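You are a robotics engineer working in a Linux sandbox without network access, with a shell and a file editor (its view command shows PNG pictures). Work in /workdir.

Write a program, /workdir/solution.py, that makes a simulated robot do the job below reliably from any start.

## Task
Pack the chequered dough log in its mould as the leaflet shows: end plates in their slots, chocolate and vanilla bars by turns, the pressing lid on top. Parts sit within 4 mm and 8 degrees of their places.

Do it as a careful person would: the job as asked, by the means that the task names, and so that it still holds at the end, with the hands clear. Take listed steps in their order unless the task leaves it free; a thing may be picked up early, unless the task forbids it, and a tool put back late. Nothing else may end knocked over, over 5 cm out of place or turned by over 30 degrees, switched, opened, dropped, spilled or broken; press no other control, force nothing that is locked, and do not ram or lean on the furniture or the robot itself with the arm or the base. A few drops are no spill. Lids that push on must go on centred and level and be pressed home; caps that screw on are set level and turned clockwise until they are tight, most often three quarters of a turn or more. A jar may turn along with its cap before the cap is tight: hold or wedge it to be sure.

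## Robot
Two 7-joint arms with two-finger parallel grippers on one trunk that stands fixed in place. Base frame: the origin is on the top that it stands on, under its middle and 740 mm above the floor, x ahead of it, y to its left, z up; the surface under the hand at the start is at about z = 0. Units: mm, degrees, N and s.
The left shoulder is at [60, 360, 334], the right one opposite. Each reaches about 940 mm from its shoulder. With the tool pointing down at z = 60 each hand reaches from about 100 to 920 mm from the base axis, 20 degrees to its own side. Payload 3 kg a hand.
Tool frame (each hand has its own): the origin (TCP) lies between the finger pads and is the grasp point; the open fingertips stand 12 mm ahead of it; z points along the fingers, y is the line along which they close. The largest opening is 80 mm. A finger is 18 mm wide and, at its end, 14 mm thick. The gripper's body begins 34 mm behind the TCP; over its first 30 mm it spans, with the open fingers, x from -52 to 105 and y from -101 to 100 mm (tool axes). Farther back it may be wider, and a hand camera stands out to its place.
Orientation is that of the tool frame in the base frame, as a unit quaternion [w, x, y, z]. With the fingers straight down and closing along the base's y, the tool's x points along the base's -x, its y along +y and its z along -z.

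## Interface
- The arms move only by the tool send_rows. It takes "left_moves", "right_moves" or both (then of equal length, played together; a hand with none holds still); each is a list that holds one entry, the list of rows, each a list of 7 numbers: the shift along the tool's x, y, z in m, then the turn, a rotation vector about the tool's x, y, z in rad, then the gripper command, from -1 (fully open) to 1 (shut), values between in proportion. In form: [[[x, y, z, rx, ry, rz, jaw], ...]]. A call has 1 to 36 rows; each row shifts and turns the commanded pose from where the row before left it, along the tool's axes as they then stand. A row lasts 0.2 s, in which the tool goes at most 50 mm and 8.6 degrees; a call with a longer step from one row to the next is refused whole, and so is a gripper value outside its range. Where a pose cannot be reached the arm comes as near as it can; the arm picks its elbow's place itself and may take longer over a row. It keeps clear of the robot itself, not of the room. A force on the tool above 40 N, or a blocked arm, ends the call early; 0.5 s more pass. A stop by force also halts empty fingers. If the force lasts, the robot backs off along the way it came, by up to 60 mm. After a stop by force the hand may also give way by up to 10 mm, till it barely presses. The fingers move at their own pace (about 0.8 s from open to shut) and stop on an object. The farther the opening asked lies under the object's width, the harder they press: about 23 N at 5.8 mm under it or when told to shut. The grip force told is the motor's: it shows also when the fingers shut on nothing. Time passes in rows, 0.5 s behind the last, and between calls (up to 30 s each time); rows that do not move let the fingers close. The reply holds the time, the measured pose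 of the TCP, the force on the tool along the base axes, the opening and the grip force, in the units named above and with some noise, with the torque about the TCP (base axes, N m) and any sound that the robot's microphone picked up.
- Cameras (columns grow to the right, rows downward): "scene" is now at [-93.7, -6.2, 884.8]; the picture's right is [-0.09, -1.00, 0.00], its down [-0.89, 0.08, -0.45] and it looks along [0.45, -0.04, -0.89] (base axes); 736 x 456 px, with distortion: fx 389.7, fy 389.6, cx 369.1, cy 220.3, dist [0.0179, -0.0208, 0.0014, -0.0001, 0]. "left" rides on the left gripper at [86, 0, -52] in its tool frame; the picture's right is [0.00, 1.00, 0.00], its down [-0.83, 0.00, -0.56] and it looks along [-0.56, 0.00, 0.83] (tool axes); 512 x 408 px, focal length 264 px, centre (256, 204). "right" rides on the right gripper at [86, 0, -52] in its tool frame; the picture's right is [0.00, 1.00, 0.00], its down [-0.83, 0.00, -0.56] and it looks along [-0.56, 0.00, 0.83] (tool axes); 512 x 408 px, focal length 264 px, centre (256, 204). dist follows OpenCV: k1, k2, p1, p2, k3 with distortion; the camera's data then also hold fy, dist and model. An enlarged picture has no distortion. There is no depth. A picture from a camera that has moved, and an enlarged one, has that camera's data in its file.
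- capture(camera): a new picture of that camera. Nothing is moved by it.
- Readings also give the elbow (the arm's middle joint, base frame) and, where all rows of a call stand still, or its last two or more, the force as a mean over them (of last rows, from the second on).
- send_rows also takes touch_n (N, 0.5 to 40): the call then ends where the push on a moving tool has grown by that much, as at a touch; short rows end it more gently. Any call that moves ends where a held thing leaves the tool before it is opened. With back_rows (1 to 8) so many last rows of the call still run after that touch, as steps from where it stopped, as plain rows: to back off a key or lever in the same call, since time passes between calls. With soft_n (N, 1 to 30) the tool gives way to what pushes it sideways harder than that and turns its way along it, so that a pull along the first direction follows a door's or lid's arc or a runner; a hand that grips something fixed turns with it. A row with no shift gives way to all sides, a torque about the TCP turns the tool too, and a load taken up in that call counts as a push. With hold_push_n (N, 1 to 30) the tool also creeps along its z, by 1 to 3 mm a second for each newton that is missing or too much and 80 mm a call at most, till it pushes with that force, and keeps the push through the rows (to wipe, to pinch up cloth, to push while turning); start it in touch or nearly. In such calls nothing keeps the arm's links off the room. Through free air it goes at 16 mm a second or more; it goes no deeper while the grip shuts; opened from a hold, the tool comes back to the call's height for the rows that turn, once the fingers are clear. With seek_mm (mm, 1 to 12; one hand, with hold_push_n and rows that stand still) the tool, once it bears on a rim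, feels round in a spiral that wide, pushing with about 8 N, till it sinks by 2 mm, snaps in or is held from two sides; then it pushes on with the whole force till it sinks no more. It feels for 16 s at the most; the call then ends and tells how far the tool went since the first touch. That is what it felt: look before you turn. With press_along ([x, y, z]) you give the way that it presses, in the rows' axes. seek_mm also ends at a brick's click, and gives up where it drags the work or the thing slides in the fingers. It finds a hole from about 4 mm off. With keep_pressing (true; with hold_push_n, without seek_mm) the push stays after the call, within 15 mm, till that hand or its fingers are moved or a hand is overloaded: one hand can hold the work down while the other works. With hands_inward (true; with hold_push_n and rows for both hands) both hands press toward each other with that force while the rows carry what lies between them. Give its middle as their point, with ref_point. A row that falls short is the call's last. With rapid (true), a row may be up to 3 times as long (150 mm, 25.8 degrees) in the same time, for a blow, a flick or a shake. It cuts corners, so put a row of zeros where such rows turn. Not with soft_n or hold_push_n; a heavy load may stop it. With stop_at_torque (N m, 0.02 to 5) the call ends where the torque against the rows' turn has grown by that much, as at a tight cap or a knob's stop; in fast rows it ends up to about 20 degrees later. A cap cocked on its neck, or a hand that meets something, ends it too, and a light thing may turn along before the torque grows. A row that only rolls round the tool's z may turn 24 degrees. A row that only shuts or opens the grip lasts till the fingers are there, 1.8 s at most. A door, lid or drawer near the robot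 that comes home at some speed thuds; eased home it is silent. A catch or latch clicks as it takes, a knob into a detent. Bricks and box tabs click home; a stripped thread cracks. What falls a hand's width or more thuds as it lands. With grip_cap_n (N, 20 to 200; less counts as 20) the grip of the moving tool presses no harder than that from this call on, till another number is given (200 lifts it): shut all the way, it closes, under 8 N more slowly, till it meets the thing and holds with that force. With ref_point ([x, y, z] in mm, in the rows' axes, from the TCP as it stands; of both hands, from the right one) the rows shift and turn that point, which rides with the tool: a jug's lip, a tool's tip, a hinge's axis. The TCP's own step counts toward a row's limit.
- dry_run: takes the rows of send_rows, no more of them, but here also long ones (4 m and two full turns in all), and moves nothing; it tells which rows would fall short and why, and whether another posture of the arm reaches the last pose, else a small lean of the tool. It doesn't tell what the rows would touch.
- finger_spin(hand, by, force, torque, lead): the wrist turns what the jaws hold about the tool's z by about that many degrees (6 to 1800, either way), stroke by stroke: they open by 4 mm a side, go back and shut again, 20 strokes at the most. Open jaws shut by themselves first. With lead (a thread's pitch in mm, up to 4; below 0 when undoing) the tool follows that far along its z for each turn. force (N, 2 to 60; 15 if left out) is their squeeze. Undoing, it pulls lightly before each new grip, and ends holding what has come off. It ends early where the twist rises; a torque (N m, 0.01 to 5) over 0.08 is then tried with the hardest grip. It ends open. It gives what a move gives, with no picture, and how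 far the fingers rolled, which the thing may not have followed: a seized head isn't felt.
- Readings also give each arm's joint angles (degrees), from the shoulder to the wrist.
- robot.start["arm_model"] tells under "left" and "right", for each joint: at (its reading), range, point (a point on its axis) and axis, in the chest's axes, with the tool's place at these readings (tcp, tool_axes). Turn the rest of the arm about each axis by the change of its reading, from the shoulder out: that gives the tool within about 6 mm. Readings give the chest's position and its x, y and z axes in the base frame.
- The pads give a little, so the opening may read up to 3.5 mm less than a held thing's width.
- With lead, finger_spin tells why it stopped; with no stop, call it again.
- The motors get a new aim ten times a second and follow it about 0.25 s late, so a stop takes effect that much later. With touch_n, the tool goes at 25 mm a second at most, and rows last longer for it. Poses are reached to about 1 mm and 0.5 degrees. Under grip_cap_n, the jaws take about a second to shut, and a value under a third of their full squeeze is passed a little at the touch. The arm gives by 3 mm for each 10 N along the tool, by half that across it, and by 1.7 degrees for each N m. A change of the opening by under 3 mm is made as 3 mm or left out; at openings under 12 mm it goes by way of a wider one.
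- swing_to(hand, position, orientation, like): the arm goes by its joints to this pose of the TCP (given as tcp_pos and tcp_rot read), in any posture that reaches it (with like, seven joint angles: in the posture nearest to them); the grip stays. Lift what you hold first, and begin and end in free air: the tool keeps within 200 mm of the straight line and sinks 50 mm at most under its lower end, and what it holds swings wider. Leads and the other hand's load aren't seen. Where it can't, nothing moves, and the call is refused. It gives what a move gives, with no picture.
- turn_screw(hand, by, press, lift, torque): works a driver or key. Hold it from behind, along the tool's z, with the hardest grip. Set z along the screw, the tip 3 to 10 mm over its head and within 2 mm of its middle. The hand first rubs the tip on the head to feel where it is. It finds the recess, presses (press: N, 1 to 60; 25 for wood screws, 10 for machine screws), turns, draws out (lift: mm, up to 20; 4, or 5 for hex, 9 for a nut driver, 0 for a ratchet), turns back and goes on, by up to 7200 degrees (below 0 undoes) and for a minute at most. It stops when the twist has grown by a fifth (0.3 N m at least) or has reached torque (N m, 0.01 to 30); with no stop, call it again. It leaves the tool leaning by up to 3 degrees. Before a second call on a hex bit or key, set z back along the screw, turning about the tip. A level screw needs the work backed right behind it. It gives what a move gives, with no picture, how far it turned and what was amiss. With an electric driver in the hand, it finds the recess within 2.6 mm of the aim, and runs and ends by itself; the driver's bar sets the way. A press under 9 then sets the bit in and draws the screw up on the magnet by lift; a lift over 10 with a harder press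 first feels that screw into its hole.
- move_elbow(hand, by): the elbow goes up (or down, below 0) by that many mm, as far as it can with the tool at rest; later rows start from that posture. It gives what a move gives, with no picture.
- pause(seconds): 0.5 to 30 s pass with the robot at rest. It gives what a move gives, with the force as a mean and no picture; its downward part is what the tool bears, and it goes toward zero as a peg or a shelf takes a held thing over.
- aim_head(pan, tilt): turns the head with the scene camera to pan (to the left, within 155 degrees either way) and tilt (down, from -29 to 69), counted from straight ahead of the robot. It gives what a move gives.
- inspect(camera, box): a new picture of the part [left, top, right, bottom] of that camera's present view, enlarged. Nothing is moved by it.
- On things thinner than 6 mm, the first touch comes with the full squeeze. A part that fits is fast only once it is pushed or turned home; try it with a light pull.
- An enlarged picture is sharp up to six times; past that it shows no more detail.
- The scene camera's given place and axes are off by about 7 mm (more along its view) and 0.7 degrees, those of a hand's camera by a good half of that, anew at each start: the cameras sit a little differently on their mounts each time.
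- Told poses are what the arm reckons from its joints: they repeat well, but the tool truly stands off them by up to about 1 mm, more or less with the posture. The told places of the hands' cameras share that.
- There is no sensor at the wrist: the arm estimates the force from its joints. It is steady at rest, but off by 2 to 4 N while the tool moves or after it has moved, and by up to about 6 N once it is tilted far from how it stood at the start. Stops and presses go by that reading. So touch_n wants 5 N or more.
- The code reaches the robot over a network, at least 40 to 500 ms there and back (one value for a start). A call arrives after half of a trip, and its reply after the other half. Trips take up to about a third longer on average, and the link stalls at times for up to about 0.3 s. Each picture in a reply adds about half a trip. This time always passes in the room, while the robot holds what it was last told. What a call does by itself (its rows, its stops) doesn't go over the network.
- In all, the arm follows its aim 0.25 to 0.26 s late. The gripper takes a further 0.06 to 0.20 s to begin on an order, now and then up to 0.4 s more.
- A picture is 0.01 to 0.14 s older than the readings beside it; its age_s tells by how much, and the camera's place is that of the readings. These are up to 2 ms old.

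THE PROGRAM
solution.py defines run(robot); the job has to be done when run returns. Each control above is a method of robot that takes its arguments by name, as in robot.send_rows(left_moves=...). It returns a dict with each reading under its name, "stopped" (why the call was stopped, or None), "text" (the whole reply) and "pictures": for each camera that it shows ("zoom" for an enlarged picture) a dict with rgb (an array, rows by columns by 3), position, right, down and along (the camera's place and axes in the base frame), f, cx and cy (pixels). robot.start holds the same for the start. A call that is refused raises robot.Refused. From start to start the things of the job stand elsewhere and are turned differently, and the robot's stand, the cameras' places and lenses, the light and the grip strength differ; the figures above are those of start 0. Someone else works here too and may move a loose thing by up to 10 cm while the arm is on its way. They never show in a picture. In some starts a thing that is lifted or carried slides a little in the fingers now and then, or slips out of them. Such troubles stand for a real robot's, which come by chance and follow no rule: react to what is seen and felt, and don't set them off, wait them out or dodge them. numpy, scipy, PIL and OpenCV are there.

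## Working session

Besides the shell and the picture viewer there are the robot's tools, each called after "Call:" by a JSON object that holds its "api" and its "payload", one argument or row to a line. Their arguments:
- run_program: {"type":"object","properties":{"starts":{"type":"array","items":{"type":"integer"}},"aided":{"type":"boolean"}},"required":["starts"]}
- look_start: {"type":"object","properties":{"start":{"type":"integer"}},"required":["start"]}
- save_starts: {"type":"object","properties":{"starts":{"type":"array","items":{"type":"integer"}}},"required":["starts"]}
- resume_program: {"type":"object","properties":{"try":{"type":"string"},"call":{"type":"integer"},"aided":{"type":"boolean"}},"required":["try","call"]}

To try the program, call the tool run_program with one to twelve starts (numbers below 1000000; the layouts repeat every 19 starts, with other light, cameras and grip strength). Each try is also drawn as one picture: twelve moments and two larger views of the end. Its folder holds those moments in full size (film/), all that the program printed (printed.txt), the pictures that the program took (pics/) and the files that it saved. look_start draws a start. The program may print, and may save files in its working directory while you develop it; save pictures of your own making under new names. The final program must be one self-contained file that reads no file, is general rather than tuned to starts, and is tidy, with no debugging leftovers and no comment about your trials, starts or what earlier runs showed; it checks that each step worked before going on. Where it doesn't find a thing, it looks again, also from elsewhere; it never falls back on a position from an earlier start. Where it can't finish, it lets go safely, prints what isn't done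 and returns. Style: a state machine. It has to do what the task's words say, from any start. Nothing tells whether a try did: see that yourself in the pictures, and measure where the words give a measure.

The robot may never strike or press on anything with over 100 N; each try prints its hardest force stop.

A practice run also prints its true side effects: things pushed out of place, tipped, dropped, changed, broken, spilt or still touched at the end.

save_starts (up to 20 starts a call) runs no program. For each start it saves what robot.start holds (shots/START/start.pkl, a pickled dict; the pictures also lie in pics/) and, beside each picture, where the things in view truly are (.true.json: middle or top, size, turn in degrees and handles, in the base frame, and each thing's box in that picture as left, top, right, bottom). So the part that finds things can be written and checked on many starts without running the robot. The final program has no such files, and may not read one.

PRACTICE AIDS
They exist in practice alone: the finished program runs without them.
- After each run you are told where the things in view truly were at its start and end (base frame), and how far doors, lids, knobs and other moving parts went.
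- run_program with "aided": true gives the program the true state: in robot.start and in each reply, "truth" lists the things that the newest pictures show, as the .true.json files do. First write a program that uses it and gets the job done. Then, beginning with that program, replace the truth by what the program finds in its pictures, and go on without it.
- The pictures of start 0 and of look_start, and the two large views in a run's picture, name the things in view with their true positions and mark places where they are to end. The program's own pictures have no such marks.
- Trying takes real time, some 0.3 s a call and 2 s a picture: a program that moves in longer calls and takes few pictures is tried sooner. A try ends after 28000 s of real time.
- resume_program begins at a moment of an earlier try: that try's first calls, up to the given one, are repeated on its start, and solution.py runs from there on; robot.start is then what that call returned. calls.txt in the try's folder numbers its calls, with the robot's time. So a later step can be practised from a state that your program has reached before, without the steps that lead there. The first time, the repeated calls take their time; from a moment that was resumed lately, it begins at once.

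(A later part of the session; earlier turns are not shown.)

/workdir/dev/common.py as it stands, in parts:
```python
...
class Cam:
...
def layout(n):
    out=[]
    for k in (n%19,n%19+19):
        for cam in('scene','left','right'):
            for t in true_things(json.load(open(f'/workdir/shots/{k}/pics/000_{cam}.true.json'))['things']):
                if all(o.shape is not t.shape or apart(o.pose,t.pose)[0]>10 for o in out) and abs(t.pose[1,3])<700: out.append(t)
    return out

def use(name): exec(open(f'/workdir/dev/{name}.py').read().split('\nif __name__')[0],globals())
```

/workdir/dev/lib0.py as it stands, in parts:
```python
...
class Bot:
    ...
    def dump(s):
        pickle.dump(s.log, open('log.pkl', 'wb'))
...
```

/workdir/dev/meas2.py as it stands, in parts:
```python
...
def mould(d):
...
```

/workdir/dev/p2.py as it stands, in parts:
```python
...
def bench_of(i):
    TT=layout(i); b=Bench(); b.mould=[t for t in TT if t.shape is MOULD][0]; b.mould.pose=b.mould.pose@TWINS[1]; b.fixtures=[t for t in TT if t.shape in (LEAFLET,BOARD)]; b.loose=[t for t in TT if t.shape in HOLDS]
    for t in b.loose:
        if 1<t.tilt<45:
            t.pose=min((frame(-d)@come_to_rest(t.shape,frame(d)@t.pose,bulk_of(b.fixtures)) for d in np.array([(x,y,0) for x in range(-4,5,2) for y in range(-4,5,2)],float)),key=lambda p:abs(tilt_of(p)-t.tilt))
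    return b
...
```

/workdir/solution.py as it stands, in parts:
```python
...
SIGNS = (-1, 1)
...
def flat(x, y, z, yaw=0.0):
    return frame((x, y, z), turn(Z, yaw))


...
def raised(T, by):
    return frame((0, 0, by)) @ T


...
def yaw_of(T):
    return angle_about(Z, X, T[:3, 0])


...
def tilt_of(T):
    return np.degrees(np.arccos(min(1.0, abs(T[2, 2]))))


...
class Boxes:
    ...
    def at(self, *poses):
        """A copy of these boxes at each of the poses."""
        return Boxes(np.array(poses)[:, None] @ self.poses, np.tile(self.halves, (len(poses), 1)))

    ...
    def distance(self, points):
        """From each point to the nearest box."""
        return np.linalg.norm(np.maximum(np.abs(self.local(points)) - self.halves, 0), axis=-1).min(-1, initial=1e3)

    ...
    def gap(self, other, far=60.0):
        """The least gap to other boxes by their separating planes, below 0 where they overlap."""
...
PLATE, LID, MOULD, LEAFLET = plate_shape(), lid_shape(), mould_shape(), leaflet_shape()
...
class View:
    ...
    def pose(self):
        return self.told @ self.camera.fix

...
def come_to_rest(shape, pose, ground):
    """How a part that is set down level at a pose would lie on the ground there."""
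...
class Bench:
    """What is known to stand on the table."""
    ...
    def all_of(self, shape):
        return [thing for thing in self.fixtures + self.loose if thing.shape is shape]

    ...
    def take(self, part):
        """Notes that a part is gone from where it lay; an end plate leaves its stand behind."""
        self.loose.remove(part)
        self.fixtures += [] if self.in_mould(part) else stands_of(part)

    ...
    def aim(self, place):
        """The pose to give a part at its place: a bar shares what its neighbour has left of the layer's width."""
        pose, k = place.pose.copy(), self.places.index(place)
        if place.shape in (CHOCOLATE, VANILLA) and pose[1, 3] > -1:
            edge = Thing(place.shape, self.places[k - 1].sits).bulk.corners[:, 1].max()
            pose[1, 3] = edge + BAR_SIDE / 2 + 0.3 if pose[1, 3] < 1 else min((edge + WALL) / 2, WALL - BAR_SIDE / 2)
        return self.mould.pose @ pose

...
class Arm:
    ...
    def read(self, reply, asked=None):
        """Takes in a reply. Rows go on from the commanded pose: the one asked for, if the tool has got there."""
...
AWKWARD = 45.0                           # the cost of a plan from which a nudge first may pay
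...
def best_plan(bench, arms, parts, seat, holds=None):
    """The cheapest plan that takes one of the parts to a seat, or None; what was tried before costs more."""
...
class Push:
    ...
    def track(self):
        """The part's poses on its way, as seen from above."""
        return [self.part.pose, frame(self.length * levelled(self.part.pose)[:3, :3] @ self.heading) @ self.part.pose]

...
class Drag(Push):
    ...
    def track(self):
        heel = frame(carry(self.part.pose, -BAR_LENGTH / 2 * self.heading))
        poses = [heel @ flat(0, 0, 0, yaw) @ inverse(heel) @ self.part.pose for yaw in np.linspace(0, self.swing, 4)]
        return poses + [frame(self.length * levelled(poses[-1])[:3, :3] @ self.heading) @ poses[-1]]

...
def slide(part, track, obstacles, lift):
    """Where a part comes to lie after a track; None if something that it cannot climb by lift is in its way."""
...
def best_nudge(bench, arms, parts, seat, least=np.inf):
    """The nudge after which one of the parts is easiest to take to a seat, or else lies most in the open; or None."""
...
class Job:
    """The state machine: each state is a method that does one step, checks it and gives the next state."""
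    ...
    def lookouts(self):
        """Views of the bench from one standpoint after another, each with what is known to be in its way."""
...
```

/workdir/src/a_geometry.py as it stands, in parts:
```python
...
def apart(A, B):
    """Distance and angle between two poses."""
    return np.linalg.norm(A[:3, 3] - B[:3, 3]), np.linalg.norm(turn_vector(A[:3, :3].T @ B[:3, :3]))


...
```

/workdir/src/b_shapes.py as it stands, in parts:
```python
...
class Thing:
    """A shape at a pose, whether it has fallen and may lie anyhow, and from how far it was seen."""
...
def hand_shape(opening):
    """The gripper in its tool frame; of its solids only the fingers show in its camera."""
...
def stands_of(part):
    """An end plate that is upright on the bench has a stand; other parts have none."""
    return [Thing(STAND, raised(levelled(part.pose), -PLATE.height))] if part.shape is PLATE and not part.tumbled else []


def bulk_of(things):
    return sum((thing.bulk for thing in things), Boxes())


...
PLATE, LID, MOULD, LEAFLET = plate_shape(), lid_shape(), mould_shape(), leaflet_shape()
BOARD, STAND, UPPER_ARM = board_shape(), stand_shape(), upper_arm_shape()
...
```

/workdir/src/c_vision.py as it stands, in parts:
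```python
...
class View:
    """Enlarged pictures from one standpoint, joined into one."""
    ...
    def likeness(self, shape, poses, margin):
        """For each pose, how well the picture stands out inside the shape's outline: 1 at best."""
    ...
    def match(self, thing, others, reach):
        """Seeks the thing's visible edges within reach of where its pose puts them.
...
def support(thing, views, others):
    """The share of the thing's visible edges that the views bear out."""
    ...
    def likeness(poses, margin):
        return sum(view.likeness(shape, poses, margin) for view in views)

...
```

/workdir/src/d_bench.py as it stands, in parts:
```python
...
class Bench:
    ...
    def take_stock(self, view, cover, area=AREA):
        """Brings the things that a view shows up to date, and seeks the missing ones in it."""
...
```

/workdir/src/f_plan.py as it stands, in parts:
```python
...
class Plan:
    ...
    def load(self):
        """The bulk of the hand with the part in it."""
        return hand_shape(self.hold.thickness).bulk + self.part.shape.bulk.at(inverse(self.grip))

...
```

View /workdir/dev/a.png

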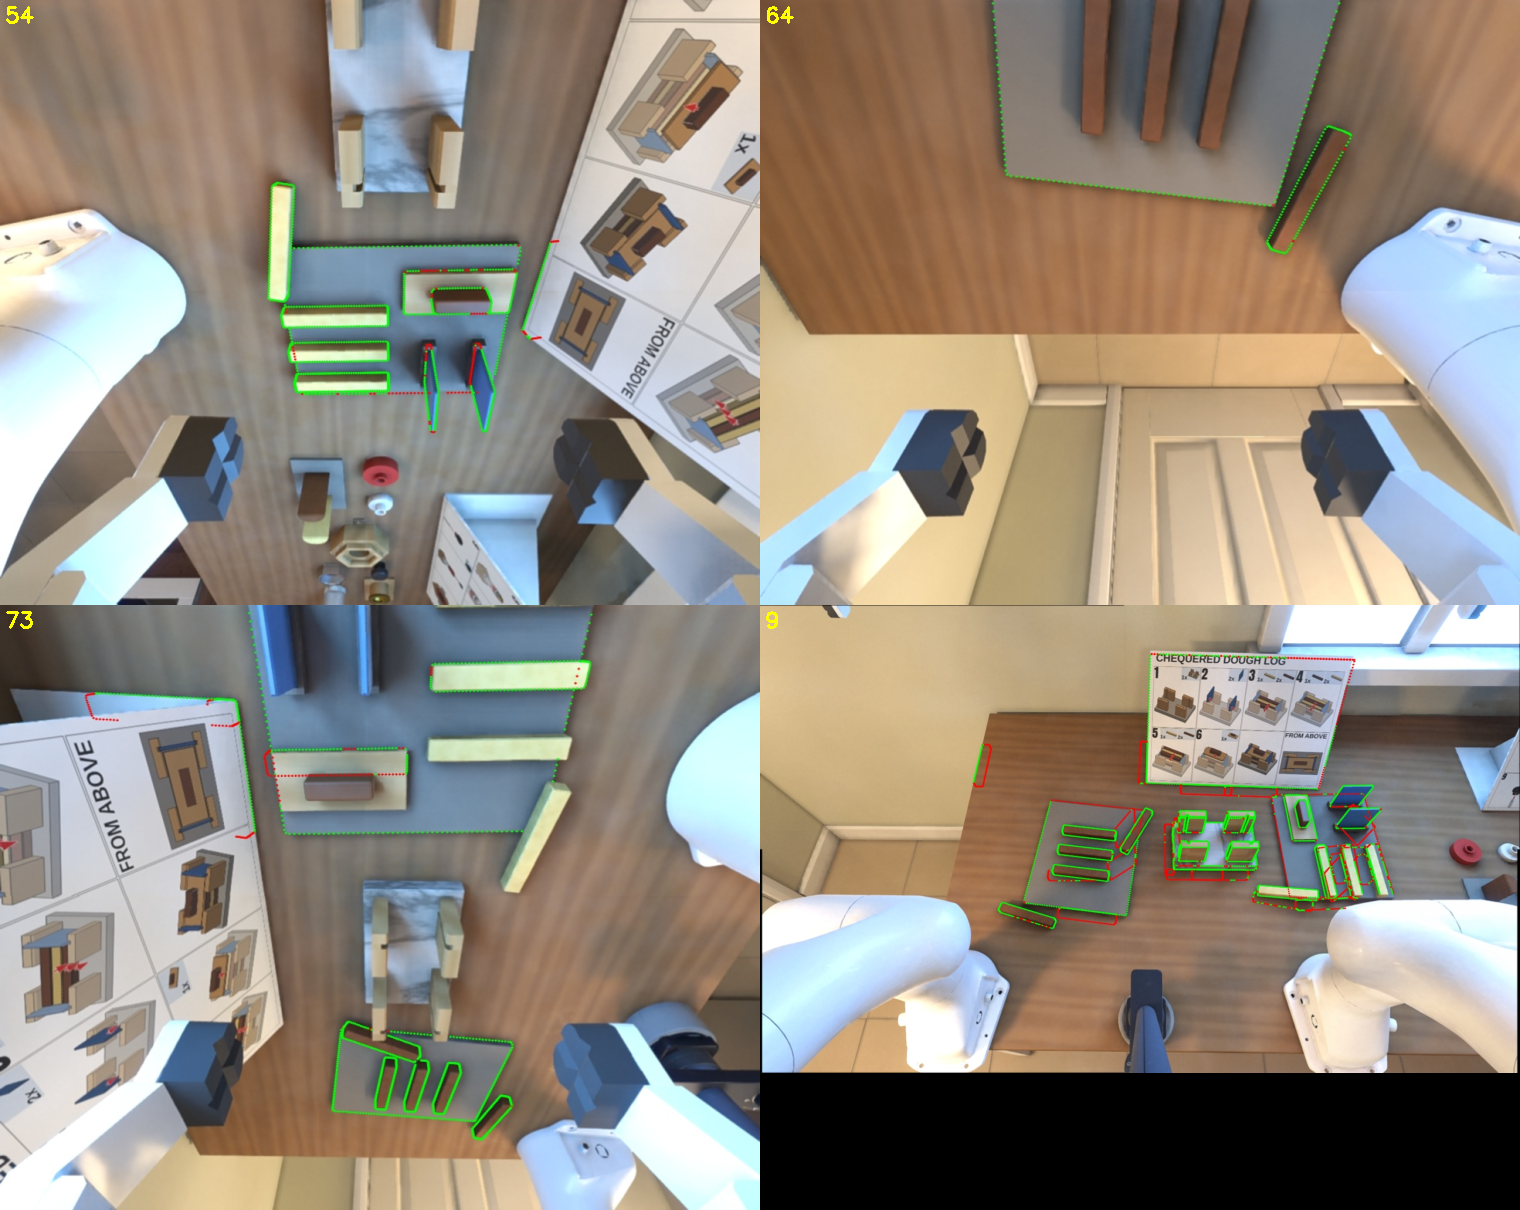

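```bash
cd /workdir; cat > dev/survey.py <<'E'
# practice harness: only looks round, and keeps the views for offline work
def choose(self):
    out = []
    for view, cover in self.lookouts():
        out.append(dict(rgb=np.clip(view.rgb - 8, 0, 255).round().astype('u1'), told=view.told, fix=view.camera.fix, f=view.f, centre=view.centre, size=view.size,
                        name=view.camera.name, cover=[(c.shape.name, c.pose) for c in cover], width=80, truth=DBG['truth']))
    pickle.dump(dict(views=out, mould=self.bench.mould.pose, leaflet=[t.pose for t in self.bench.all_of(LEAFLET)]), open('survey.pkl', 'wb'))
    return self.finish
Job.choose = Job.search = choose
Bench.take_stock = lambda *a: None
E
cat > build.sh <<'E'
cd /workdir; case "$1" in final) cat src/*.py;; "") cat src/*.py dev/debug.py;; *) cat src/*.py dev/debug.py dev/$1.py;; esac > solution.py; python -m py_compile solution.py && wc -l solution.py
E
sh build.sh survey
cat > dev/p8.py <<'E'
exec(open('/workdir/dev/common.py').read()); use('p2')
def case(k):
    rng=np.random.default_rng(k); b=bench_of(int(rng.integers(19))); n=int(rng.integers(5,11))
    for pl in b.places[:n]: b.take(b.all_of(pl.shape)[0]); pl.sits=pl.pose
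    t=b.all_of(b.places[n].shape)[0]; b.loose=[t]+b.all_of(LID); ob=b.bulk(t)
    while 1:
        r,a=rng.uniform(150,260),np.radians(rng.uniform(-70,70)); side=rng.choice(SIGNS); c=np.array([60,side*360])
        T=come_to_rest(t.shape,flat(*(c+r*np.array([np.cos(a),np.sin(a)])),25,rng.random()*360),ob)
        bulk=t.shape.bulk.at(raised(T,1.5))
        if tilt_of(T)<20 and bulk.gap(ob)>-1 and T[0,3]>170 and bulk.distance(np.array([*c,9.]))>125 and abs(T[1,3]-b.mould.pose[1,3])<450: break
    t.pose=T; return b,t,b.places[n]
def solve(b,t,pl,out):
    S=b.aim(pl)
    for k in range(6):
        p=best_plan(b,arms,[t],S)
        if p and p.cost<AWKWARD: break
        n=best_nudge(b,arms,[t],S,p.cost if p else np.inf)
        if not n: break
        b.tried[n.manner]+=1
        t.pose=slide(t,n.track(),b.bulk(t),13 if isinstance(n,Drag) else 3)
        out.append(f'{type(n).__name__[0]}{n.arm.name[0]}{n.cost:.0f}/{np.abs(n.lean).max():.0f}>{t.pose[:2,3]}'); p=None
    return p
if __name__=='__main__':
  for k in range(int(sys.argv[1]),int(sys.argv[2])):
    b,t,pl=case(k); t0=time.time(); out=[t.pose[:2,3],round(yaw_of(t.pose)%180)]; p=solve(b,t,pl,out)
    print(k,*out,f'{p.arm.name[0]}{p.cost:.0f}' if p else 'NONE',f'{time.time()-t0:.0f}s',flush=True)
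E
export OMP_NUM_THREADS=1 OPENBLAS_NUM_THREADS=1; nohup python dev/p8.py 0 40 > dev/p8_0.out 2>&1 &
```

```text
1817 solution.py
```

Call:
{"api": "run_program", "payload": {
  "starts": [19,21,22,24,26,28,30,31,33,34,35,37],
  "aided": true
}}

```text
start 19: the program ran to its end; ended at 114 s after 86 calls; force stops 0; side effects: none; picture: runs/029_start19/film.png
truly, at the start (base frame, mm): chocolate dough bar middle [262.0, 254.0, 19.0], turned -74.0 degrees; vanilla dough bar middle [292.0, -94.0, 19.0], turned -18.0 degrees; chocolate dough bar middle [319.0, 328.0, 19.0], turned -94.0 degrees; vanilla dough bar middle [274.0, -172.0, 19.0], turned -4.0 degrees; chocolate dough bar middle [372.0, 232.0, 19.0], turned -180.0 degrees; vanilla dough bar middle [271.0, -226.0, 19.0], turned -4.0 degrees; chocolate dough bar middle [419.0, 321.0, 19.0], turned -94.0 degrees; vanilla dough bar middle [259.0, -312.0, 19.0], turned 88.0 degrees; chocolate dough bar middle [488.0, 198.0, 18.0], turned 99.0 degrees; end plate middle [379.0, -261.0, 51.0], turned -94.0 degrees; end plate middle [439.0, -265.0, 51.0], turned -94.0 degrees; pressing lid middle [418.0, -175.0, 28.0], turned 167.0 degrees; leaflet middle [656.0, 74.0, 133.0], turned -91.0 degrees; dough bar board middle [369.0, 324.0, 5.0], turned -94.0 degrees; mould parts board middle [342.0, -203.0, 12.0], turned -94.0 degrees; log mould middle [370.0, 50.0, 43.0], turned -90.0 degrees
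truly, at the end (base frame, mm): chocolate dough bar middle [262.0, 254.0, 19.0], turned -74.0 degrees; vanilla dough bar middle [292.0, -94.0, 19.0], turned -18.0 degrees; chocolate dough bar middle [319.0, 328.0, 19.0], turned -94.0 degrees; vanilla dough bar middle [274.0, -172.0, 19.0], turned -4.0 degrees; chocolate dough bar middle [372.0, 232.0, 19.0], turned -180.0 degrees; vanilla dough bar middle [271.0, -226.0, 19.0], turned -4.0 degrees; chocolate dough bar middle [419.0, 321.0, 19.0], turned -94.0 degrees; vanilla dough bar middle [259.0, -312.0, 19.0], turned 88.0 degrees; chocolate dough bar middle [488.0, 198.0, 18.0], turned 99.0 degrees; end plate middle [379.0, -261.0, 51.0], turned -94.0 degrees; end plate middle [439.0, -265.0, 51.0], turned -94.0 degrees; pressing lid middle [418.0, -175.0, 28.0], turned 167.0 degrees
not done: end plate 1, end plate 2, bar 1 of layer 1, bar 2 of layer 1, bar 3 of layer 1, bar 1 of layer 2, bar 2 of layer 2, bar 3 of layer 2, bar 1 of layer 3, bar 2 of layer 3, bar 3 of layer 3, pressing lid

start 21: the program ran to its end; ended at 101 s after 86 calls; force stops 0; side effects: none; picture: runs/029_start21/film.png
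truly, at the start (base frame, mm): chocolate dough bar middle [270.0, 112.0, 9.0], turned -176.0 degrees; vanilla dough bar middle [222.0, -207.0, 19.0], turned -166.0 degrees; chocolate dough bar middle [304.0, 244.0, 19.0], turned -84.0 degrees; vanilla dough bar middle [289.0, -280.0, 19.0], turned 3.0 degrees; chocolate dough bar middle [353.0, 249.0, 19.0], turned -84.0 degrees; vanilla dough bar middle [291.0, -334.0, 19.0], turned 3.0 degrees; chocolate dough bar middle [384.0, 270.0, 19.0], turned -84.0 degrees; vanilla dough bar middle [222.0, -423.0, 9.0], turned -90.0 degrees; chocolate dough bar middle [462.0, 260.0, 19.0], turned -84.0 degrees; end plate middle [402.0, -357.0, 51.0], turned -87.0 degrees; end plate middle [462.0, -354.0, 51.0], turned -87.0 degrees; pressing lid middle [400.0, -227.0, 28.0], turned 95.0 degrees; mould parts board middle [360.0, -304.0, 12.0], turned -87.0 degrees; leaflet middle [639.0, -42.0, 133.0], turned -96.0 degrees; log mould middle [370.0, -50.0, 43.0], turned -90.0 degrees; dough bar board middle [353.0, 249.0, 5.0], turned -84.0 degrees
truly, at the end (base frame, mm): chocolate dough bar middle [270.0, 112.0, 9.0], turned -176.0 degrees; vanilla dough bar middle [222.0, -207.0, 19.0], turned -166.0 degrees; chocolate dough bar middle [304.0, 244.0, 19.0], turned -84.0 degrees; vanilla dough bar middle [289.0, -280.0, 19.0], turned 3.0 degrees; chocolate dough bar middle [353.0, 249.0, 19.0], turned -84.0 degrees; vanilla dough bar middle [291.0, -334.0, 19.0], turned 3.0 degrees; chocolate dough bar middle [384.0, 270.0, 19.0], turned -84.0 degrees; vanilla dough bar middle [222.0, -423.0, 9.0], turned -90.0 degrees; chocolate dough bar middle [462.0, 260.0, 19.0], turned -84.0 degrees; end plate middle [402.0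, -357.0, 51.0], turned -87.0 degrees; end plate middle [462.0, -354.0, 51.0], turned -87.0 degrees; pressing lid middle [400.0, -227.0, 28.0], turned 95.0 degrees
not done: end plate 1, end plate 2, bar 1 of layer 1, bar 2 of layer 1, bar 3 of layer 1, bar 1 of layer 2, bar 2 of layer 2, bar 3 of layer 2, bar 1 of layer 3, bar 2 of layer 3, bar 3 of layer 3, pressing lid

start 22: the program ran to its end; ended at 124 s after 87 calls; force stops 0; side effects: none; picture: runs/029_start22/film.png
truly, at the start (base frame, mm): chocolate dough bar middle [204.0, 248.0, 9.0], turned -106.0 degrees; vanilla dough bar middle [255.0, -296.0, 18.0], turned 82.0 degrees; chocolate dough bar middle [297.0, 142.0, 19.0], turned -97.0 degrees; vanilla dough bar middle [306.0, -386.0, 19.0], turned 1.0 degrees; chocolate dough bar middle [346.0, 136.0, 19.0], turned -97.0 degrees; vanilla dough bar middle [307.0, -439.0, 19.0], turned 1.0 degrees; chocolate dough bar middle [396.0, 130.0, 19.0], turned -97.0 degrees; vanilla dough bar middle [308.0, -492.0, 19.0], turned 1.0 degrees; chocolate dough bar middle [402.0, 23.0, 19.0], turned -28.0 degrees; end plate middle [418.0, -465.0, 51.0], turned -89.0 degrees; end plate middle [478.0, -463.0, 51.0], turned -89.0 degrees; pressing lid middle [443.0, -354.0, 28.0], turned 1.0 degrees; mould parts board middle [376.0, -411.0, 12.0], turned -89.0 degrees; leaflet middle [635.0, -212.0, 133.0], turned -92.0 degrees; barrel cap middle [360.0, -710.0, 13.0], turned -90.0 degrees; log mould middle [370.0, -150.0, 43.0], turned -90.0 degrees
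truly, at the end (base frame, mm): chocolate dough bar middle [204.0, 248.0, 9.0], turned -106.0 degrees; vanilla dough bar middle [255.0, -296.0, 18.0], turned 82.0 degrees; chocolate dough bar middle [297.0, 142.0, 19.0], turned -97.0 degrees; vanilla dough bar middle [306.0, -386.0, 19.0], turned 1.0 degrees; chocolate dough bar middle [346.0, 136.0, 19.0], turned -97.0 degrees; vanilla dough bar middle [307.0, -439.0, 19.0], turned 1.0 degrees; chocolate dough bar middle [396.0, 130.0, 19.0], turned -97.0 degrees; vanilla dough bar middle [308.0, -492.0, 19.0], turned 1.0 degrees; chocolate dough bar middle [402.0, 23.0, 19.0], turned -28.0 degrees; end plate middle [418.0, -465.0, 51.0], turned -89.0 degrees; end plate middle [478.0, -463.0, 51.0], turned -89.0 degrees; pressing lid middle [443.0, -354.0, 28.0], turned 1.0 degrees
not done: end plate 1, end plate 2, bar 1 of layer 1, bar 2 of layer 1, bar 3 of layer 1, bar 1 of layer 2, bar 2 of layer 2, bar 3 of layer 2, bar 1 of layer 3, bar 2 of layer 3, bar 3 of layer 3, pressing lid

start 24: the program ran to its end; ended at 105 s after 86 calls; force stops 0; side effects: none; picture: runs/029_start24/film.png
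truly, at the start (base frame, mm): chocolate dough bar middle [265.0, 209.0, 19.0], turned 3.0 degrees; vanilla dough bar middle [221.0, -124.0, 19.0], turned -30.0 degrees; chocolate dough bar middle [308.0, 305.0, 19.0], turned -84.0 degrees; vanilla dough bar middle [293.0, -186.0, 19.0], turned 9.0 degrees; chocolate dough bar middle [358.0, 310.0, 19.0], turned -84.0 degrees; vanilla dough bar middle [301.0, -239.0, 19.0], turned 9.0 degrees; chocolate dough bar middle [408.0, 315.0, 19.0], turned -84.0 degrees; vanilla dough bar middle [309.0, -291.0, 19.0], turned 9.0 degrees; chocolate dough bar middle [488.0, 270.0, 19.0], turned -90.0 degrees; end plate middle [414.0, -250.0, 51.0], turned -81.0 degrees; end plate middle [474.0, -241.0, 51.0], turned -81.0 degrees; pressing lid middle [425.0, -137.0, 28.0], turned 9.0 degrees; leaflet middle [652.0, 97.0, 133.0], turned -92.0 degrees; dough bar board middle [358.0, 310.0, 5.0], turned -84.0 degrees; mould parts board middle [366.0, -202.0, 12.0], turned -81.0 degrees; log mould middle [370.0, 50.0, 43.0], turned -90.0 degrees
truly, at the end (base frame, mm): chocolate dough bar middle [265.0, 209.0, 19.0], turned 3.0 degrees; vanilla dough bar middle [221.0, -124.0, 19.0], turned -30.0 degrees; chocolate dough bar middle [308.0, 305.0, 19.0], turned -84.0 degrees; vanilla dough bar middle [293.0, -186.0, 19.0], turned 9.0 degrees; chocolate dough bar middle [358.0, 310.0, 19.0], turned -84.0 degrees; vanilla dough bar middle [301.0, -239.0, 19.0], turned 9.0 degrees; chocolate dough bar middle [408.0, 315.0, 19.0], turned -84.0 degrees; vanilla dough bar middle [309.0, -291.0, 19.0], turned 9.0 degrees; chocolate dough bar middle [488.0, 270.0, 19.0], turned -90.0 degrees; end plate middle [414.0, -250.0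, 51.0], turned -81.0 degrees; end plate middle [474.0, -241.0, 51.0], turned -81.0 degrees; pressing lid middle [425.0, -137.0, 28.0], turned 9.0 degrees
not done: end plate 1, end plate 2, bar 1 of layer 1, bar 2 of layer 1, bar 3 of layer 1, bar 1 of layer 2, bar 2 of layer 2, bar 3 of layer 2, bar 1 of layer 3, bar 2 of layer 3, bar 3 of layer 3, pressing lid

start 26: the program ran to its end; ended at 139 s after 86 calls; force stops 0; side effects: none; picture: runs/029_start26/film.png
truly, at the start (base frame, mm): chocolate dough bar middle [267.0, 395.0, 19.0], turned -93.0 degrees; vanilla dough bar middle [297.0, -79.0, 19.0], turned 2.0 degrees; chocolate dough bar middle [317.0, 393.0, 19.0], turned -93.0 degrees; vanilla dough bar middle [299.0, -132.0, 19.0], turned 2.0 degrees; chocolate dough bar middle [367.0, 390.0, 19.0], turned -93.0 degrees; vanilla dough bar middle [274.0, -190.0, 19.0], turned -175.0 degrees; chocolate dough bar middle [433.0, 405.0, 19.0], turned -118.0 degrees; vanilla dough bar middle [280.0, -268.0, 19.0], turned -128.0 degrees; chocolate dough bar middle [512.0, 263.0, 9.0], turned -104.0 degrees; end plate middle [412.0, -210.0, 51.0], turned -88.0 degrees; end plate middle [472.0, -208.0, 51.0], turned -88.0 degrees; pressing lid middle [436.0, -99.0, 28.0], turned 2.0 degrees; leaflet middle [654.0, 65.0, 133.0], turned -93.0 degrees; dough bar board middle [367.0, 390.0, 5.0], turned -93.0 degrees; mould parts board middle [370.0, -157.0, 12.0], turned -88.0 degrees; log mould middle [370.0, 100.0, 43.0], turned -90.0 degrees
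truly, at the end (base frame, mm): chocolate dough bar middle [267.0, 395.0, 19.0], turned -93.0 degrees; vanilla dough bar middle [297.0, -79.0, 19.0], turned 2.0 degrees; chocolate dough bar middle [317.0, 393.0, 19.0], turned -93.0 degrees; vanilla dough bar middle [299.0, -132.0, 19.0], turned 2.0 degrees; chocolate dough bar middle [367.0, 390.0, 19.0], turned -93.0 degrees; vanilla dough bar middle [274.0, -190.0, 19.0], turned -175.0 degrees; chocolate dough bar middle [433.0, 405.0, 19.0], turned -118.0 degrees; vanilla dough bar middle [280.0, -268.0, 19.0], turned -128.0 degrees; chocolate dough bar middle [512.0, 263.0, 9.0], turned -104.0 degrees; end plate middle [412.0, -210.0, 51.0], turned -88.0 degrees; end plate middle [472.0, -208.0, 51.0], turned -88.0 degrees; pressing lid middle [436.0, -99.0, 28.0], turned 2.0 degrees
not done: end plate 1, end plate 2, bar 1 of layer 1, bar 2 of layer 1, bar 3 of layer 1, bar 1 of layer 2, bar 2 of layer 2, bar 3 of layer 2, bar 1 of layer 3, bar 2 of layer 3, bar 3 of layer 3, pressing lid

start 28: the program ran to its end; ended at 103 s after 85 calls; force stops 0; side effects: none; picture: runs/029_start28/film.png
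truly, at the start (base frame, mm): chocolate dough bar middle [203.0, 210.0, 19.0], turned 90.0 degrees; vanilla dough bar middle [181.0, -109.0, 19.0], turned 72.0 degrees; chocolate dough bar middle [261.0, 279.0, 19.0], turned -92.0 degrees; vanilla dough bar middle [232.0, -193.0, 19.0], turned 3.0 degrees; chocolate dough bar middle [311.0, 277.0, 19.0], turned -92.0 degrees; vanilla dough bar middle [250.0, -232.0, 19.0], turned 178.0 degrees; chocolate dough bar middle [355.0, 356.0, 19.0], turned 89.0 degrees; vanilla dough bar middle [214.0, -310.0, 19.0], turned 177.0 degrees; chocolate dough bar middle [442.0, 335.0, 19.0], turned 133.0 degrees; end plate middle [345.0, -270.0, 51.0], turned -87.0 degrees; end plate middle [405.0, -267.0, 51.0], turned -87.0 degrees; pressing lid middle [368.0, -159.0, 28.0], turned 3.0 degrees; leaflet middle [581.0, -9.0, 133.0], turned -85.0 degrees; dough bar board middle [311.0, 277.0, 5.0], turned -92.0 degrees; mould parts board middle [303.0, -217.0, 12.0], turned -87.0 degrees
truly, at the end (base frame, mm): chocolate dough bar middle [203.0, 210.0, 19.0], turned 90.0 degrees; vanilla dough bar middle [181.0, -109.0, 19.0], turned 72.0 degrees; chocolate dough bar middle [261.0, 279.0, 19.0], turned -92.0 degrees; vanilla dough bar middle [232.0, -193.0, 19.0], turned 3.0 degrees; chocolate dough bar middle [311.0, 277.0, 19.0], turned -92.0 degrees; vanilla dough bar middle [250.0, -232.0, 19.0], turned 178.0 degrees; chocolate dough bar middle [355.0, 356.0, 19.0], turned 89.0 degrees; vanilla dough bar middle [214.0, -310.0, 19.0], turned 177.0 degrees; chocolate dough bar middle [442.0, 335.0, 19.0], turned 133.0 degrees; end plate middle [345.0, -270.0, 51.0], turned -87.0 degrees; end plate middle [405.0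, -267.0, 51.0], turned -87.0 degrees; pressing lid middle [368.0, -159.0, 28.0], turned 3.0 degrees
not done: end plate 1, end plate 2, bar 1 of layer 1, bar 2 of layer 1, bar 3 of layer 1, bar 1 of layer 2, bar 2 of layer 2, bar 3 of layer 2, bar 1 of layer 3, bar 2 of layer 3, bar 3 of layer 3, pressing lid

start 30: the program ran to its end; ended at 104 s after 86 calls; force stops 0; side effects: none; picture: runs/029_start30/film.png
truly, at the start (base frame, mm): chocolate dough bar middle [224.0, 264.0, 9.0], turned 80.0 degrees; vanilla dough bar middle [276.0, -196.0, 19.0], turned 19.0 degrees; chocolate dough bar middle [319.0, 201.0, 19.0], turned -94.0 degrees; vanilla dough bar middle [297.0, -270.0, 19.0], turned -11.0 degrees; chocolate dough bar middle [369.0, 198.0, 19.0], turned -94.0 degrees; vanilla dough bar middle [287.0, -323.0, 19.0], turned -11.0 degrees; chocolate dough bar middle [410.0, 150.0, 19.0], turned -98.0 degrees; vanilla dough bar middle [225.0, -388.0, 19.0], turned -146.0 degrees; chocolate dough bar middle [480.0, 264.0, 19.0], turned -79.0 degrees; end plate middle [389.0, -371.0, 51.0], turned -101.0 degrees; end plate middle [448.0, -383.0, 51.0], turned -101.0 degrees; pressing lid middle [447.0, -221.0, 28.0], turned -14.0 degrees; leaflet middle [644.0, -76.0, 133.0], turned -91.0 degrees; mould parts board middle [360.0, -310.0, 12.0], turned -101.0 degrees; log mould middle [370.0, -50.0, 43.0], turned -90.0 degrees; dough bar board middle [369.0, 198.0, 5.0], turned -94.0 degrees
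truly, at the end (base frame, mm): chocolate dough bar middle [224.0, 264.0, 9.0], turned 80.0 degrees; vanilla dough bar middle [276.0, -196.0, 19.0], turned 19.0 degrees; chocolate dough bar middle [319.0, 201.0, 19.0], turned -94.0 degrees; vanilla dough bar middle [297.0, -270.0, 19.0], turned -11.0 degrees; chocolate dough bar middle [369.0, 198.0, 19.0], turned -94.0 degrees; vanilla dough bar middle [287.0, -323.0, 19.0], turned -11.0 degrees; chocolate dough bar middle [410.0, 150.0, 19.0], turned -98.0 degrees; vanilla dough bar middle [225.0, -388.0, 19.0], turned -146.0 degrees; chocolate dough bar middle [480.0, 264.0, 19.0], turned -79.0 degrees; end plate middle [389.0, -371.0, 51.0], turned -101.0 degrees; end plate middle [448.0, -383.0, 51.0], turned -101.0 degrees; pressing lid middle [447.0, -221.0, 28.0], turned -14.0 degrees
not done: end plate 1, end plate 2, bar 1 of layer 1, bar 2 of layer 1, bar 3 of layer 1, bar 1 of layer 2, bar 2 of layer 2, bar 3 of layer 2, bar 1 of layer 3, bar 2 of layer 3, bar 3 of layer 3, pressing lid

start 31: the program ran to its end; ended at 98 s after 84 calls; force stops 0; side effects: none; picture: runs/029_start31/film.png
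truly, at the start (base frame, mm): chocolate dough bar middle [249.0, 284.0, 19.0], turned 69.0 degrees; vanilla dough bar middle [258.0, -208.0, 19.0], turned -34.0 degrees; chocolate dough bar middle [262.0, 152.0, 19.0], turned -6.0 degrees; vanilla dough bar middle [290.0, -283.0, 19.0], turned 0.0 degrees; chocolate dough bar middle [362.0, 204.0, 19.0], turned -93.0 degrees; vanilla dough bar middle [290.0, -337.0, 19.0], turned 0.0 degrees; chocolate dough bar middle [421.0, 245.0, 19.0], turned 89.0 degrees; vanilla dough bar middle [224.0, -420.0, 18.0], turned -138.0 degrees; chocolate dough bar middle [488.0, 134.0, 19.0], turned -79.0 degrees; end plate middle [400.0, -365.0, 51.0], turned -90.0 degrees; end plate middle [460.0, -365.0, 51.0], turned -90.0 degrees; pressing lid middle [449.0, -221.0, 28.0], turned 155.0 degrees; leaflet middle [636.0, -101.0, 133.0], turned -92.0 degrees; dough bar board middle [362.0, 204.0, 5.0], turned -93.0 degrees; mould parts board middle [360.0, -310.0, 12.0], turned -90.0 degrees; log mould middle [370.0, -50.0, 43.0], turned -90.0 degrees
truly, at the end (base frame, mm): chocolate dough bar middle [249.0, 284.0, 19.0], turned 69.0 degrees; vanilla dough bar middle [258.0, -208.0, 19.0], turned -34.0 degrees; chocolate dough bar middle [262.0, 152.0, 19.0], turned -6.0 degrees; vanilla dough bar middle [290.0, -283.0, 19.0], turned 0.0 degrees; chocolate dough bar middle [362.0, 204.0, 19.0], turned -93.0 degrees; vanilla dough bar middle [290.0, -337.0, 19.0], turned 0.0 degrees; chocolate dough bar middle [421.0, 245.0, 19.0], turned 89.0 degrees; vanilla dough bar middle [224.0, -420.0, 18.0], turned -138.0 degrees; chocolate dough bar middle [488.0, 134.0, 19.0], turned -79.0 degrees; end plate middle [400.0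, -365.0, 51.0], turned -90.0 degrees; end plate middle [460.0, -365.0, 51.0], turned -90.0 degrees; pressing lid middle [449.0, -221.0, 28.0], turned 155.0 degrees
not done: end plate 1, end plate 2, bar 1 of layer 1, bar 2 of layer 1, bar 3 of layer 1, bar 1 of layer 2, bar 2 of layer 2, bar 3 of layer 2, bar 1 of layer 3, bar 2 of layer 3, bar 3 of layer 3, pressing lid

start 33: the program ran to its end; ended at 105 s after 84 calls; force stops 0; side effects: none; picture: runs/029_start33/film.png
truly, at the start (base frame, mm): chocolate dough bar middle [256.0, 284.0, 19.0], turned -123.0 degrees; vanilla dough bar middle [238.0, -219.0, 19.0], turned 156.0 degrees; chocolate dough bar middle [312.0, 197.0, 19.0], turned -96.0 degrees; vanilla dough bar middle [290.0, -283.0, 19.0], turned 0.0 degrees; chocolate dough bar middle [361.0, 192.0, 19.0], turned -96.0 degrees; vanilla dough bar middle [298.0, -339.0, 19.0], turned 176.0 degrees; chocolate dough bar middle [411.0, 186.0, 19.0], turned -96.0 degrees; vanilla dough bar middle [255.0, -426.0, 18.0], turned -103.0 degrees; chocolate dough bar middle [501.0, 233.0, 18.0], turned -142.0 degrees; end plate middle [400.0, -365.0, 51.0], turned -90.0 degrees; end plate middle [460.0, -365.0, 51.0], turned -90.0 degrees; pressing lid middle [446.0, -226.0, 28.0], turned 9.0 degrees; leaflet middle [636.0, -65.0, 133.0], turned -88.0 degrees; mould parts board middle [360.0, -310.0, 12.0], turned -90.0 degrees; dough bar board middle [361.0, 192.0, 5.0], turned -96.0 degrees; log mould middle [370.0, -50.0, 43.0], turned -90.0 degrees
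truly, at the end (base frame, mm): chocolate dough bar middle [256.0, 284.0, 19.0], turned -123.0 degrees; vanilla dough bar middle [238.0, -219.0, 19.0], turned 156.0 degrees; chocolate dough bar middle [312.0, 197.0, 19.0], turned -96.0 degrees; vanilla dough bar middle [290.0, -283.0, 19.0], turned 0.0 degrees; chocolate dough bar middle [361.0, 192.0, 19.0], turned -96.0 degrees; vanilla dough bar middle [298.0, -339.0, 19.0], turned 176.0 degrees; chocolate dough bar middle [411.0, 186.0, 19.0], turned -96.0 degrees; vanilla dough bar middle [255.0, -426.0, 18.0], turned -103.0 degrees; chocolate dough bar middle [501.0, 233.0, 18.0], turned -142.0 degrees; end plate middle [400.0, -365.0, 51.0], turned -90.0 degrees; end plate middle [460.0, -365.0, 51.0], turned -90.0 degrees; pressing lid middle [446.0, -226.0, 28.0], turned 9.0 degrees
not done: end plate 1, end plate 2, bar 1 of layer 1, bar 2 of layer 1, bar 3 of layer 1, bar 1 of layer 2, bar 2 of layer 2, bar 3 of layer 2, bar 1 of layer 3, bar 2 of layer 3, bar 3 of layer 3, pressing lid

start 34: the program ran to its end; ended at 110 s after 86 calls; force stops 0; side effects: none; picture: runs/029_start34/film.png
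truly, at the start (base frame, mm): chocolate dough bar middle [191.0, 244.0, 18.0], turned 74.0 degrees; vanilla dough bar middle [184.0, -35.0, 9.0], turned 4.0 degrees; chocolate dough bar middle [243.0, 401.0, 19.0], turned -55.0 degrees; vanilla dough bar middle [252.0, -137.0, 19.0], turned 1.0 degrees; chocolate dough bar middle [295.0, 288.0, 19.0], turned 150.0 degrees; vanilla dough bar middle [264.0, -191.0, 19.0], turned -169.0 degrees; chocolate dough bar middle [373.0, 434.0, 19.0], turned 73.0 degrees; vanilla dough bar middle [189.0, -255.0, 18.0], turned 22.0 degrees; chocolate dough bar middle [419.0, 281.0, 19.0], turned -102.0 degrees; end plate middle [364.0, -216.0, 51.0], turned -89.0 degrees; end plate middle [424.0, -215.0, 51.0], turned -89.0 degrees; pressing lid middle [394.0, -67.0, 28.0], turned 25.0 degrees; leaflet middle [580.0, 85.0, 133.0], turned -90.0 degrees; dough bar board middle [308.0, 369.0, 5.0], turned -86.0 degrees; log mould middle [320.0, 100.0, 43.0], turned -90.0 degrees; mould parts board middle [323.0, -162.0, 12.0], turned -89.0 degrees
truly, at the end (base frame, mm): chocolate dough bar middle [191.0, 244.0, 18.0], turned 74.0 degrees; vanilla dough bar middle [184.0, -35.0, 9.0], turned 4.0 degrees; chocolate dough bar middle [243.0, 401.0, 19.0], turned -55.0 degrees; vanilla dough bar middle [252.0, -137.0, 19.0], turned 1.0 degrees; chocolate dough bar middle [295.0, 288.0, 19.0], turned 150.0 degrees; vanilla dough bar middle [264.0, -191.0, 19.0], turned -169.0 degrees; chocolate dough bar middle [373.0, 434.0, 19.0], turned 73.0 degrees; vanilla dough bar middle [189.0, -255.0, 18.0], turned 22.0 degrees; chocolate dough bar middle [419.0, 281.0, 19.0], turned -102.0 degrees; end plate middle [364.0, -216.0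, 51.0], turned -89.0 degrees; end plate middle [424.0, -215.0, 51.0], turned -89.0 degrees; pressing lid middle [394.0, -67.0, 28.0], turned 25.0 degrees
not done: end plate 1, end plate 2, bar 1 of layer 1, bar 2 of layer 1, bar 3 of layer 1, bar 1 of layer 2, bar 2 of layer 2, bar 3 of layer 2, bar 1 of layer 3, bar 2 of layer 3, bar 3 of layer 3, pressing lid

start 35: the program ran to its end; ended at 97 s after 85 calls; force stops 0; side effects: none; picture: runs/029_start35/film.png
truly, at the start (base frame, mm): chocolate dough bar middle [247.0, 354.0, 19.0], turned 98.0 degrees; vanilla dough bar middle [309.0, -181.0, 19.0], turned -6.0 degrees; chocolate dough bar middle [310.0, 258.0, 19.0], turned -98.0 degrees; vanilla dough bar middle [303.0, -234.0, 19.0], turned -6.0 degrees; chocolate dough bar middle [367.0, 256.0, 19.0], turned -89.0 degrees; vanilla dough bar middle [297.0, -287.0, 19.0], turned -6.0 degrees; chocolate dough bar middle [419.0, 260.0, 19.0], turned -105.0 degrees; vanilla dough bar middle [216.0, -363.0, 17.0], turned 49.0 degrees; chocolate dough bar middle [472.0, 244.0, 19.0], turned -104.0 degrees; end plate middle [403.0, -327.0, 51.0], turned -96.0 degrees; end plate middle [463.0, -334.0, 51.0], turned -96.0 degrees; pressing lid middle [448.0, -204.0, 28.0], turned 117.0 degrees; leaflet middle [632.0, 33.0, 133.0], turned -89.0 degrees; mould parts board middle [370.0, -268.0, 12.0], turned -96.0 degrees; log mould middle [370.0, 0.0, 43.0], turned -90.0 degrees; dough bar board middle [359.0, 251.0, 5.0], turned -98.0 degrees
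truly, at the end (base frame, mm): chocolate dough bar middle [247.0, 354.0, 19.0], turned 98.0 degrees; vanilla dough bar middle [309.0, -181.0, 19.0], turned -6.0 degrees; chocolate dough bar middle [310.0, 258.0, 19.0], turned -98.0 degrees; vanilla dough bar middle [303.0, -234.0, 19.0], turned -6.0 degrees; chocolate dough bar middle [367.0, 256.0, 19.0], turned -89.0 degrees; vanilla dough bar middle [297.0, -287.0, 19.0], turned -6.0 degrees; chocolate dough bar middle [419.0, 260.0, 19.0], turned -105.0 degrees; vanilla dough bar middle [216.0, -363.0, 17.0], turned 49.0 degrees; chocolate dough bar middle [472.0, 244.0, 19.0], turned -104.0 degrees; end plate middle [403.0, -327.0, 51.0], turned -96.0 degrees; end plate middle [463.0, -334.0, 51.0], turned -96.0 degrees; pressing lid middle [448.0, -204.0, 28.0], turned 117.0 degrees
not done: end plate 1, end plate 2, bar 1 of layer 1, bar 2 of layer 1, bar 3 of layer 1, bar 1 of layer 2, bar 2 of layer 2, bar 3 of layer 2, bar 1 of layer 3, bar 2 of layer 3, bar 3 of layer 3, pressing lid

start 37: the program ran to its end; ended at 106 s after 85 calls; force stops 0; side effects: none; picture: runs/029_start37/film.png
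truly, at the start (base frame, mm): chocolate dough bar middle [205.0, 239.0, 9.0], turned -87.0 degrees; vanilla dough bar middle [238.0, -237.0, 19.0], turned -110.0 degrees; chocolate dough bar middle [312.0, 189.0, 19.0], turned -86.0 degrees; vanilla dough bar middle [283.0, -315.0, 19.0], turned 13.0 degrees; chocolate dough bar middle [362.0, 192.0, 19.0], turned -86.0 degrees; vanilla dough bar middle [296.0, -367.0, 19.0], turned 13.0 degrees; chocolate dough bar middle [412.0, 195.0, 19.0], turned -86.0 degrees; vanilla dough bar middle [308.0, -419.0, 19.0], turned 13.0 degrees; chocolate dough bar middle [456.0, 231.0, 19.0], turned 101.0 degrees; end plate middle [409.0, -369.0, 51.0], turned -77.0 degrees; end plate middle [468.0, -356.0, 51.0], turned -77.0 degrees; pressing lid middle [433.0, -279.0, 28.0], turned 12.0 degrees; leaflet middle [638.0, 7.0, 133.0], turned -86.0 degrees; mould parts board middle [358.0, -325.0, 12.0], turned -77.0 degrees; dough bar board middle [362.0, 192.0, 5.0], turned -86.0 degrees; log mould middle [370.0, -50.0, 43.0], turned -90.0 degrees
truly, at the end (base frame, mm): chocolate dough bar middle [205.0, 239.0, 9.0], turned -87.0 degrees; vanilla dough bar middle [238.0, -237.0, 19.0], turned -110.0 degrees; chocolate dough bar middle [312.0, 189.0, 19.0], turned -86.0 degrees; vanilla dough bar middle [283.0, -315.0, 19.0], turned 13.0 degrees; chocolate dough bar middle [362.0, 192.0, 19.0], turned -86.0 degrees; vanilla dough bar middle [296.0, -367.0, 19.0], turned 13.0 degrees; chocolate dough bar middle [412.0, 195.0, 19.0], turned -86.0 degrees; vanilla dough bar middle [308.0, -419.0, 19.0], turned 13.0 degrees; chocolate dough bar middle [456.0, 231.0, 19.0], turned 101.0 degrees; end plate middle [409.0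, -369.0, 51.0], turned -77.0 degrees; end plate middle [468.0, -356.0, 51.0], turned -77.0 degrees; pressing lid middle [433.0, -279.0, 28.0], turned 12.0 degrees
not done: end plate 1, end plate 2, bar 1 of layer 1, bar 2 of layer 1, bar 3 of layer 1, bar 1 of layer 2, bar 2 of layer 2, bar 3 of layer 2, bar 1 of layer 3, bar 2 of layer 3, bar 3 of layer 3, pressing lid
```

```bash
cd /workdir; cat dev/p8_0.out | cut -c1-150; cat > dev/u0.py <<'E'
def surveys():
    for f in sorted(glob.glob('/workdir/runs/029*/survey.pkl')):
        S=pickle.load(open(f,'rb')); n=int(f.split('start')[1].split('/')[0]); V=[]
        for d in S['views']:
            v=View.__new__(View); v.camera=Cam(); v.camera.fix=d['fix']; v.camera.corrected=True; v.camera.name=d['name']
            v.told,v.f,v.centre,v.size,v.rgb=d['told'],d['f'],d['centre'],d['size'],d['rgb'].astype('f4')+8
            V.append((v,[Thing(UPPER_ARM if k=='upper arm' else hand_shape(80),P) for k,P in d['cover']]))
        yield n,S,V
def fresh(S):
    b=Bench(); b.mould=Thing(MOULD,S['mould']); b.fixtures=[Thing(LEAFLET,P) for P in S['leaflet']]; return b
def miss(t,TT): return min(np.linalg.norm((t.pose-q.pose)[:3,3]) for q in TT if q.shape is t.shape)
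E
cat > dev/u1.py <<'E'
exec(open('/workdir/dev/common.py').read()); use('u0')
rows=[]
_s=sighting
def sighting(t,v,o):
    r=_s(t,v,o); sh=support(t,[v],o+(stands_of(t))); c=v.likeness(t.shape,t.pose[None],4)[0]
    shown,whole=(len(v.match(t,cover,1.0)[0]) for cover in (o,[]))
    rows.append((n,k,t.shape.name,sh,c,shown/max(whole,1),t.bulk.gap(bulk_of(o)),apart(v.pose,t.pose)[0],miss(t,TT),r,*t.pose[:3,3])); return r
for j,(n,S,V) in enumerate(surveys()):
    if j%2!=int(sys.argv[1]): continue
    TT=layout(n)
    for k,(v,cover) in enumerate(V[:5]):
        b=fresh(S); b.fixtures+=[t for t in TT if t.shape is BOARD]; b.take_stock(v,cover)
pickle.dump(rows,open(f'dev/u1_{sys.argv[1]}.pkl','wb'))
E
export OMP_NUM_THREADS=1 OPENBLAS_NUM_THREADS=1; pkill -f p8.py; (python dev/u1.py 0 &  python dev/u1.py 1; wait) 2>&1 | tail
```

```text
0 [ 302. -295.] 83 l9 0s
1 [224. 166.] 112 r20 0s
2 [ 227. -292.] 54 l27 0s
3 [257. 350.] 58 Dr2/0>[335. 304.] r11 11s
4 [ 202. -231.] 63 l21 0s
5 [299. 369.] 19 r17 0s
6 [238. 301.] 175 r25 0s
7 [297. 341.] 100 r23 0s
8 [294. 249.] 133 r13 0s
9 [273. 257.] 108 r14 0s
10 [ 208. -286.] 123 Pl20/25>[ 262. -370.] l32 32s
11 [ 250. -476.] 50 Pl30/25>[ 224. -507.] Dr36/30>[ 289. -431.] Dl11/30>[ 321. -392.] l21 125s
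12 [259. 344.] 93 Pr19/12>[265. 245.] r13 17s
13 [ 304. -290.] 1 l14 0s
14 [ 227. -270.] 51 l24 1s
15 [ 203. -275.] 124 Pl23/12>[ 259. -358.] l36 33s
16 [ 298. -260.] 142 l10 0s
Still running in the background as job /tmp/bash_jobs.1000/eb72f856a89e (pid 7703).
```

```bash
cd /workdir; ls -la dev/u1_* 2>&1; ps aux | grep "dev/" | grep -v grep | head; cat /tmp/bash_jobs.1000/eb72f856a89e/rc; tail -5 /tmp/bash_jobs.1000/eb72f856a89e/stdout
```

```text
-rw-r--r-- 1 agent agent 125699 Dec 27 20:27 dev/u1_0.pkl
agent      446  0.0  0.1   6160  5192 ?        Ss   12:07   0:00 bash /dev/fd/3
agent     7702  0.0  0.0   6160  3404 ?        S    20:15   0:00 bash /dev/fd/3
agent     7703  0.0  0.0   5900  3044 ?        S    20:15   0:00 bash /dev/fd/3
agent     7711  0.0  0.0   5900  2600 ?        S    20:15   0:00 bash /dev/fd/3
agent     7729  0.0  0.0   6160  3404 ?        S    20:27   0:00 bash /dev/fd/3
agent     7730  0.0  0.0   5900  3044 ?        S    20:27   0:00 bash /dev/fd/3
12 [259. 344.] 93 Pr19/12>[265. 245.] r13 17s
13 [ 304. -290.] 1 l14 0s
14 [ 227. -270.] 51 l24 1s
15 [ 203. -275.] 124 Pl23/12>[ 259. -358.] l36 33s
16 [ 298. -260.] 142 l10 0scat: /tmp/bash_jobs.1000/eb72f856a89e/rc: No such file or directory
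```

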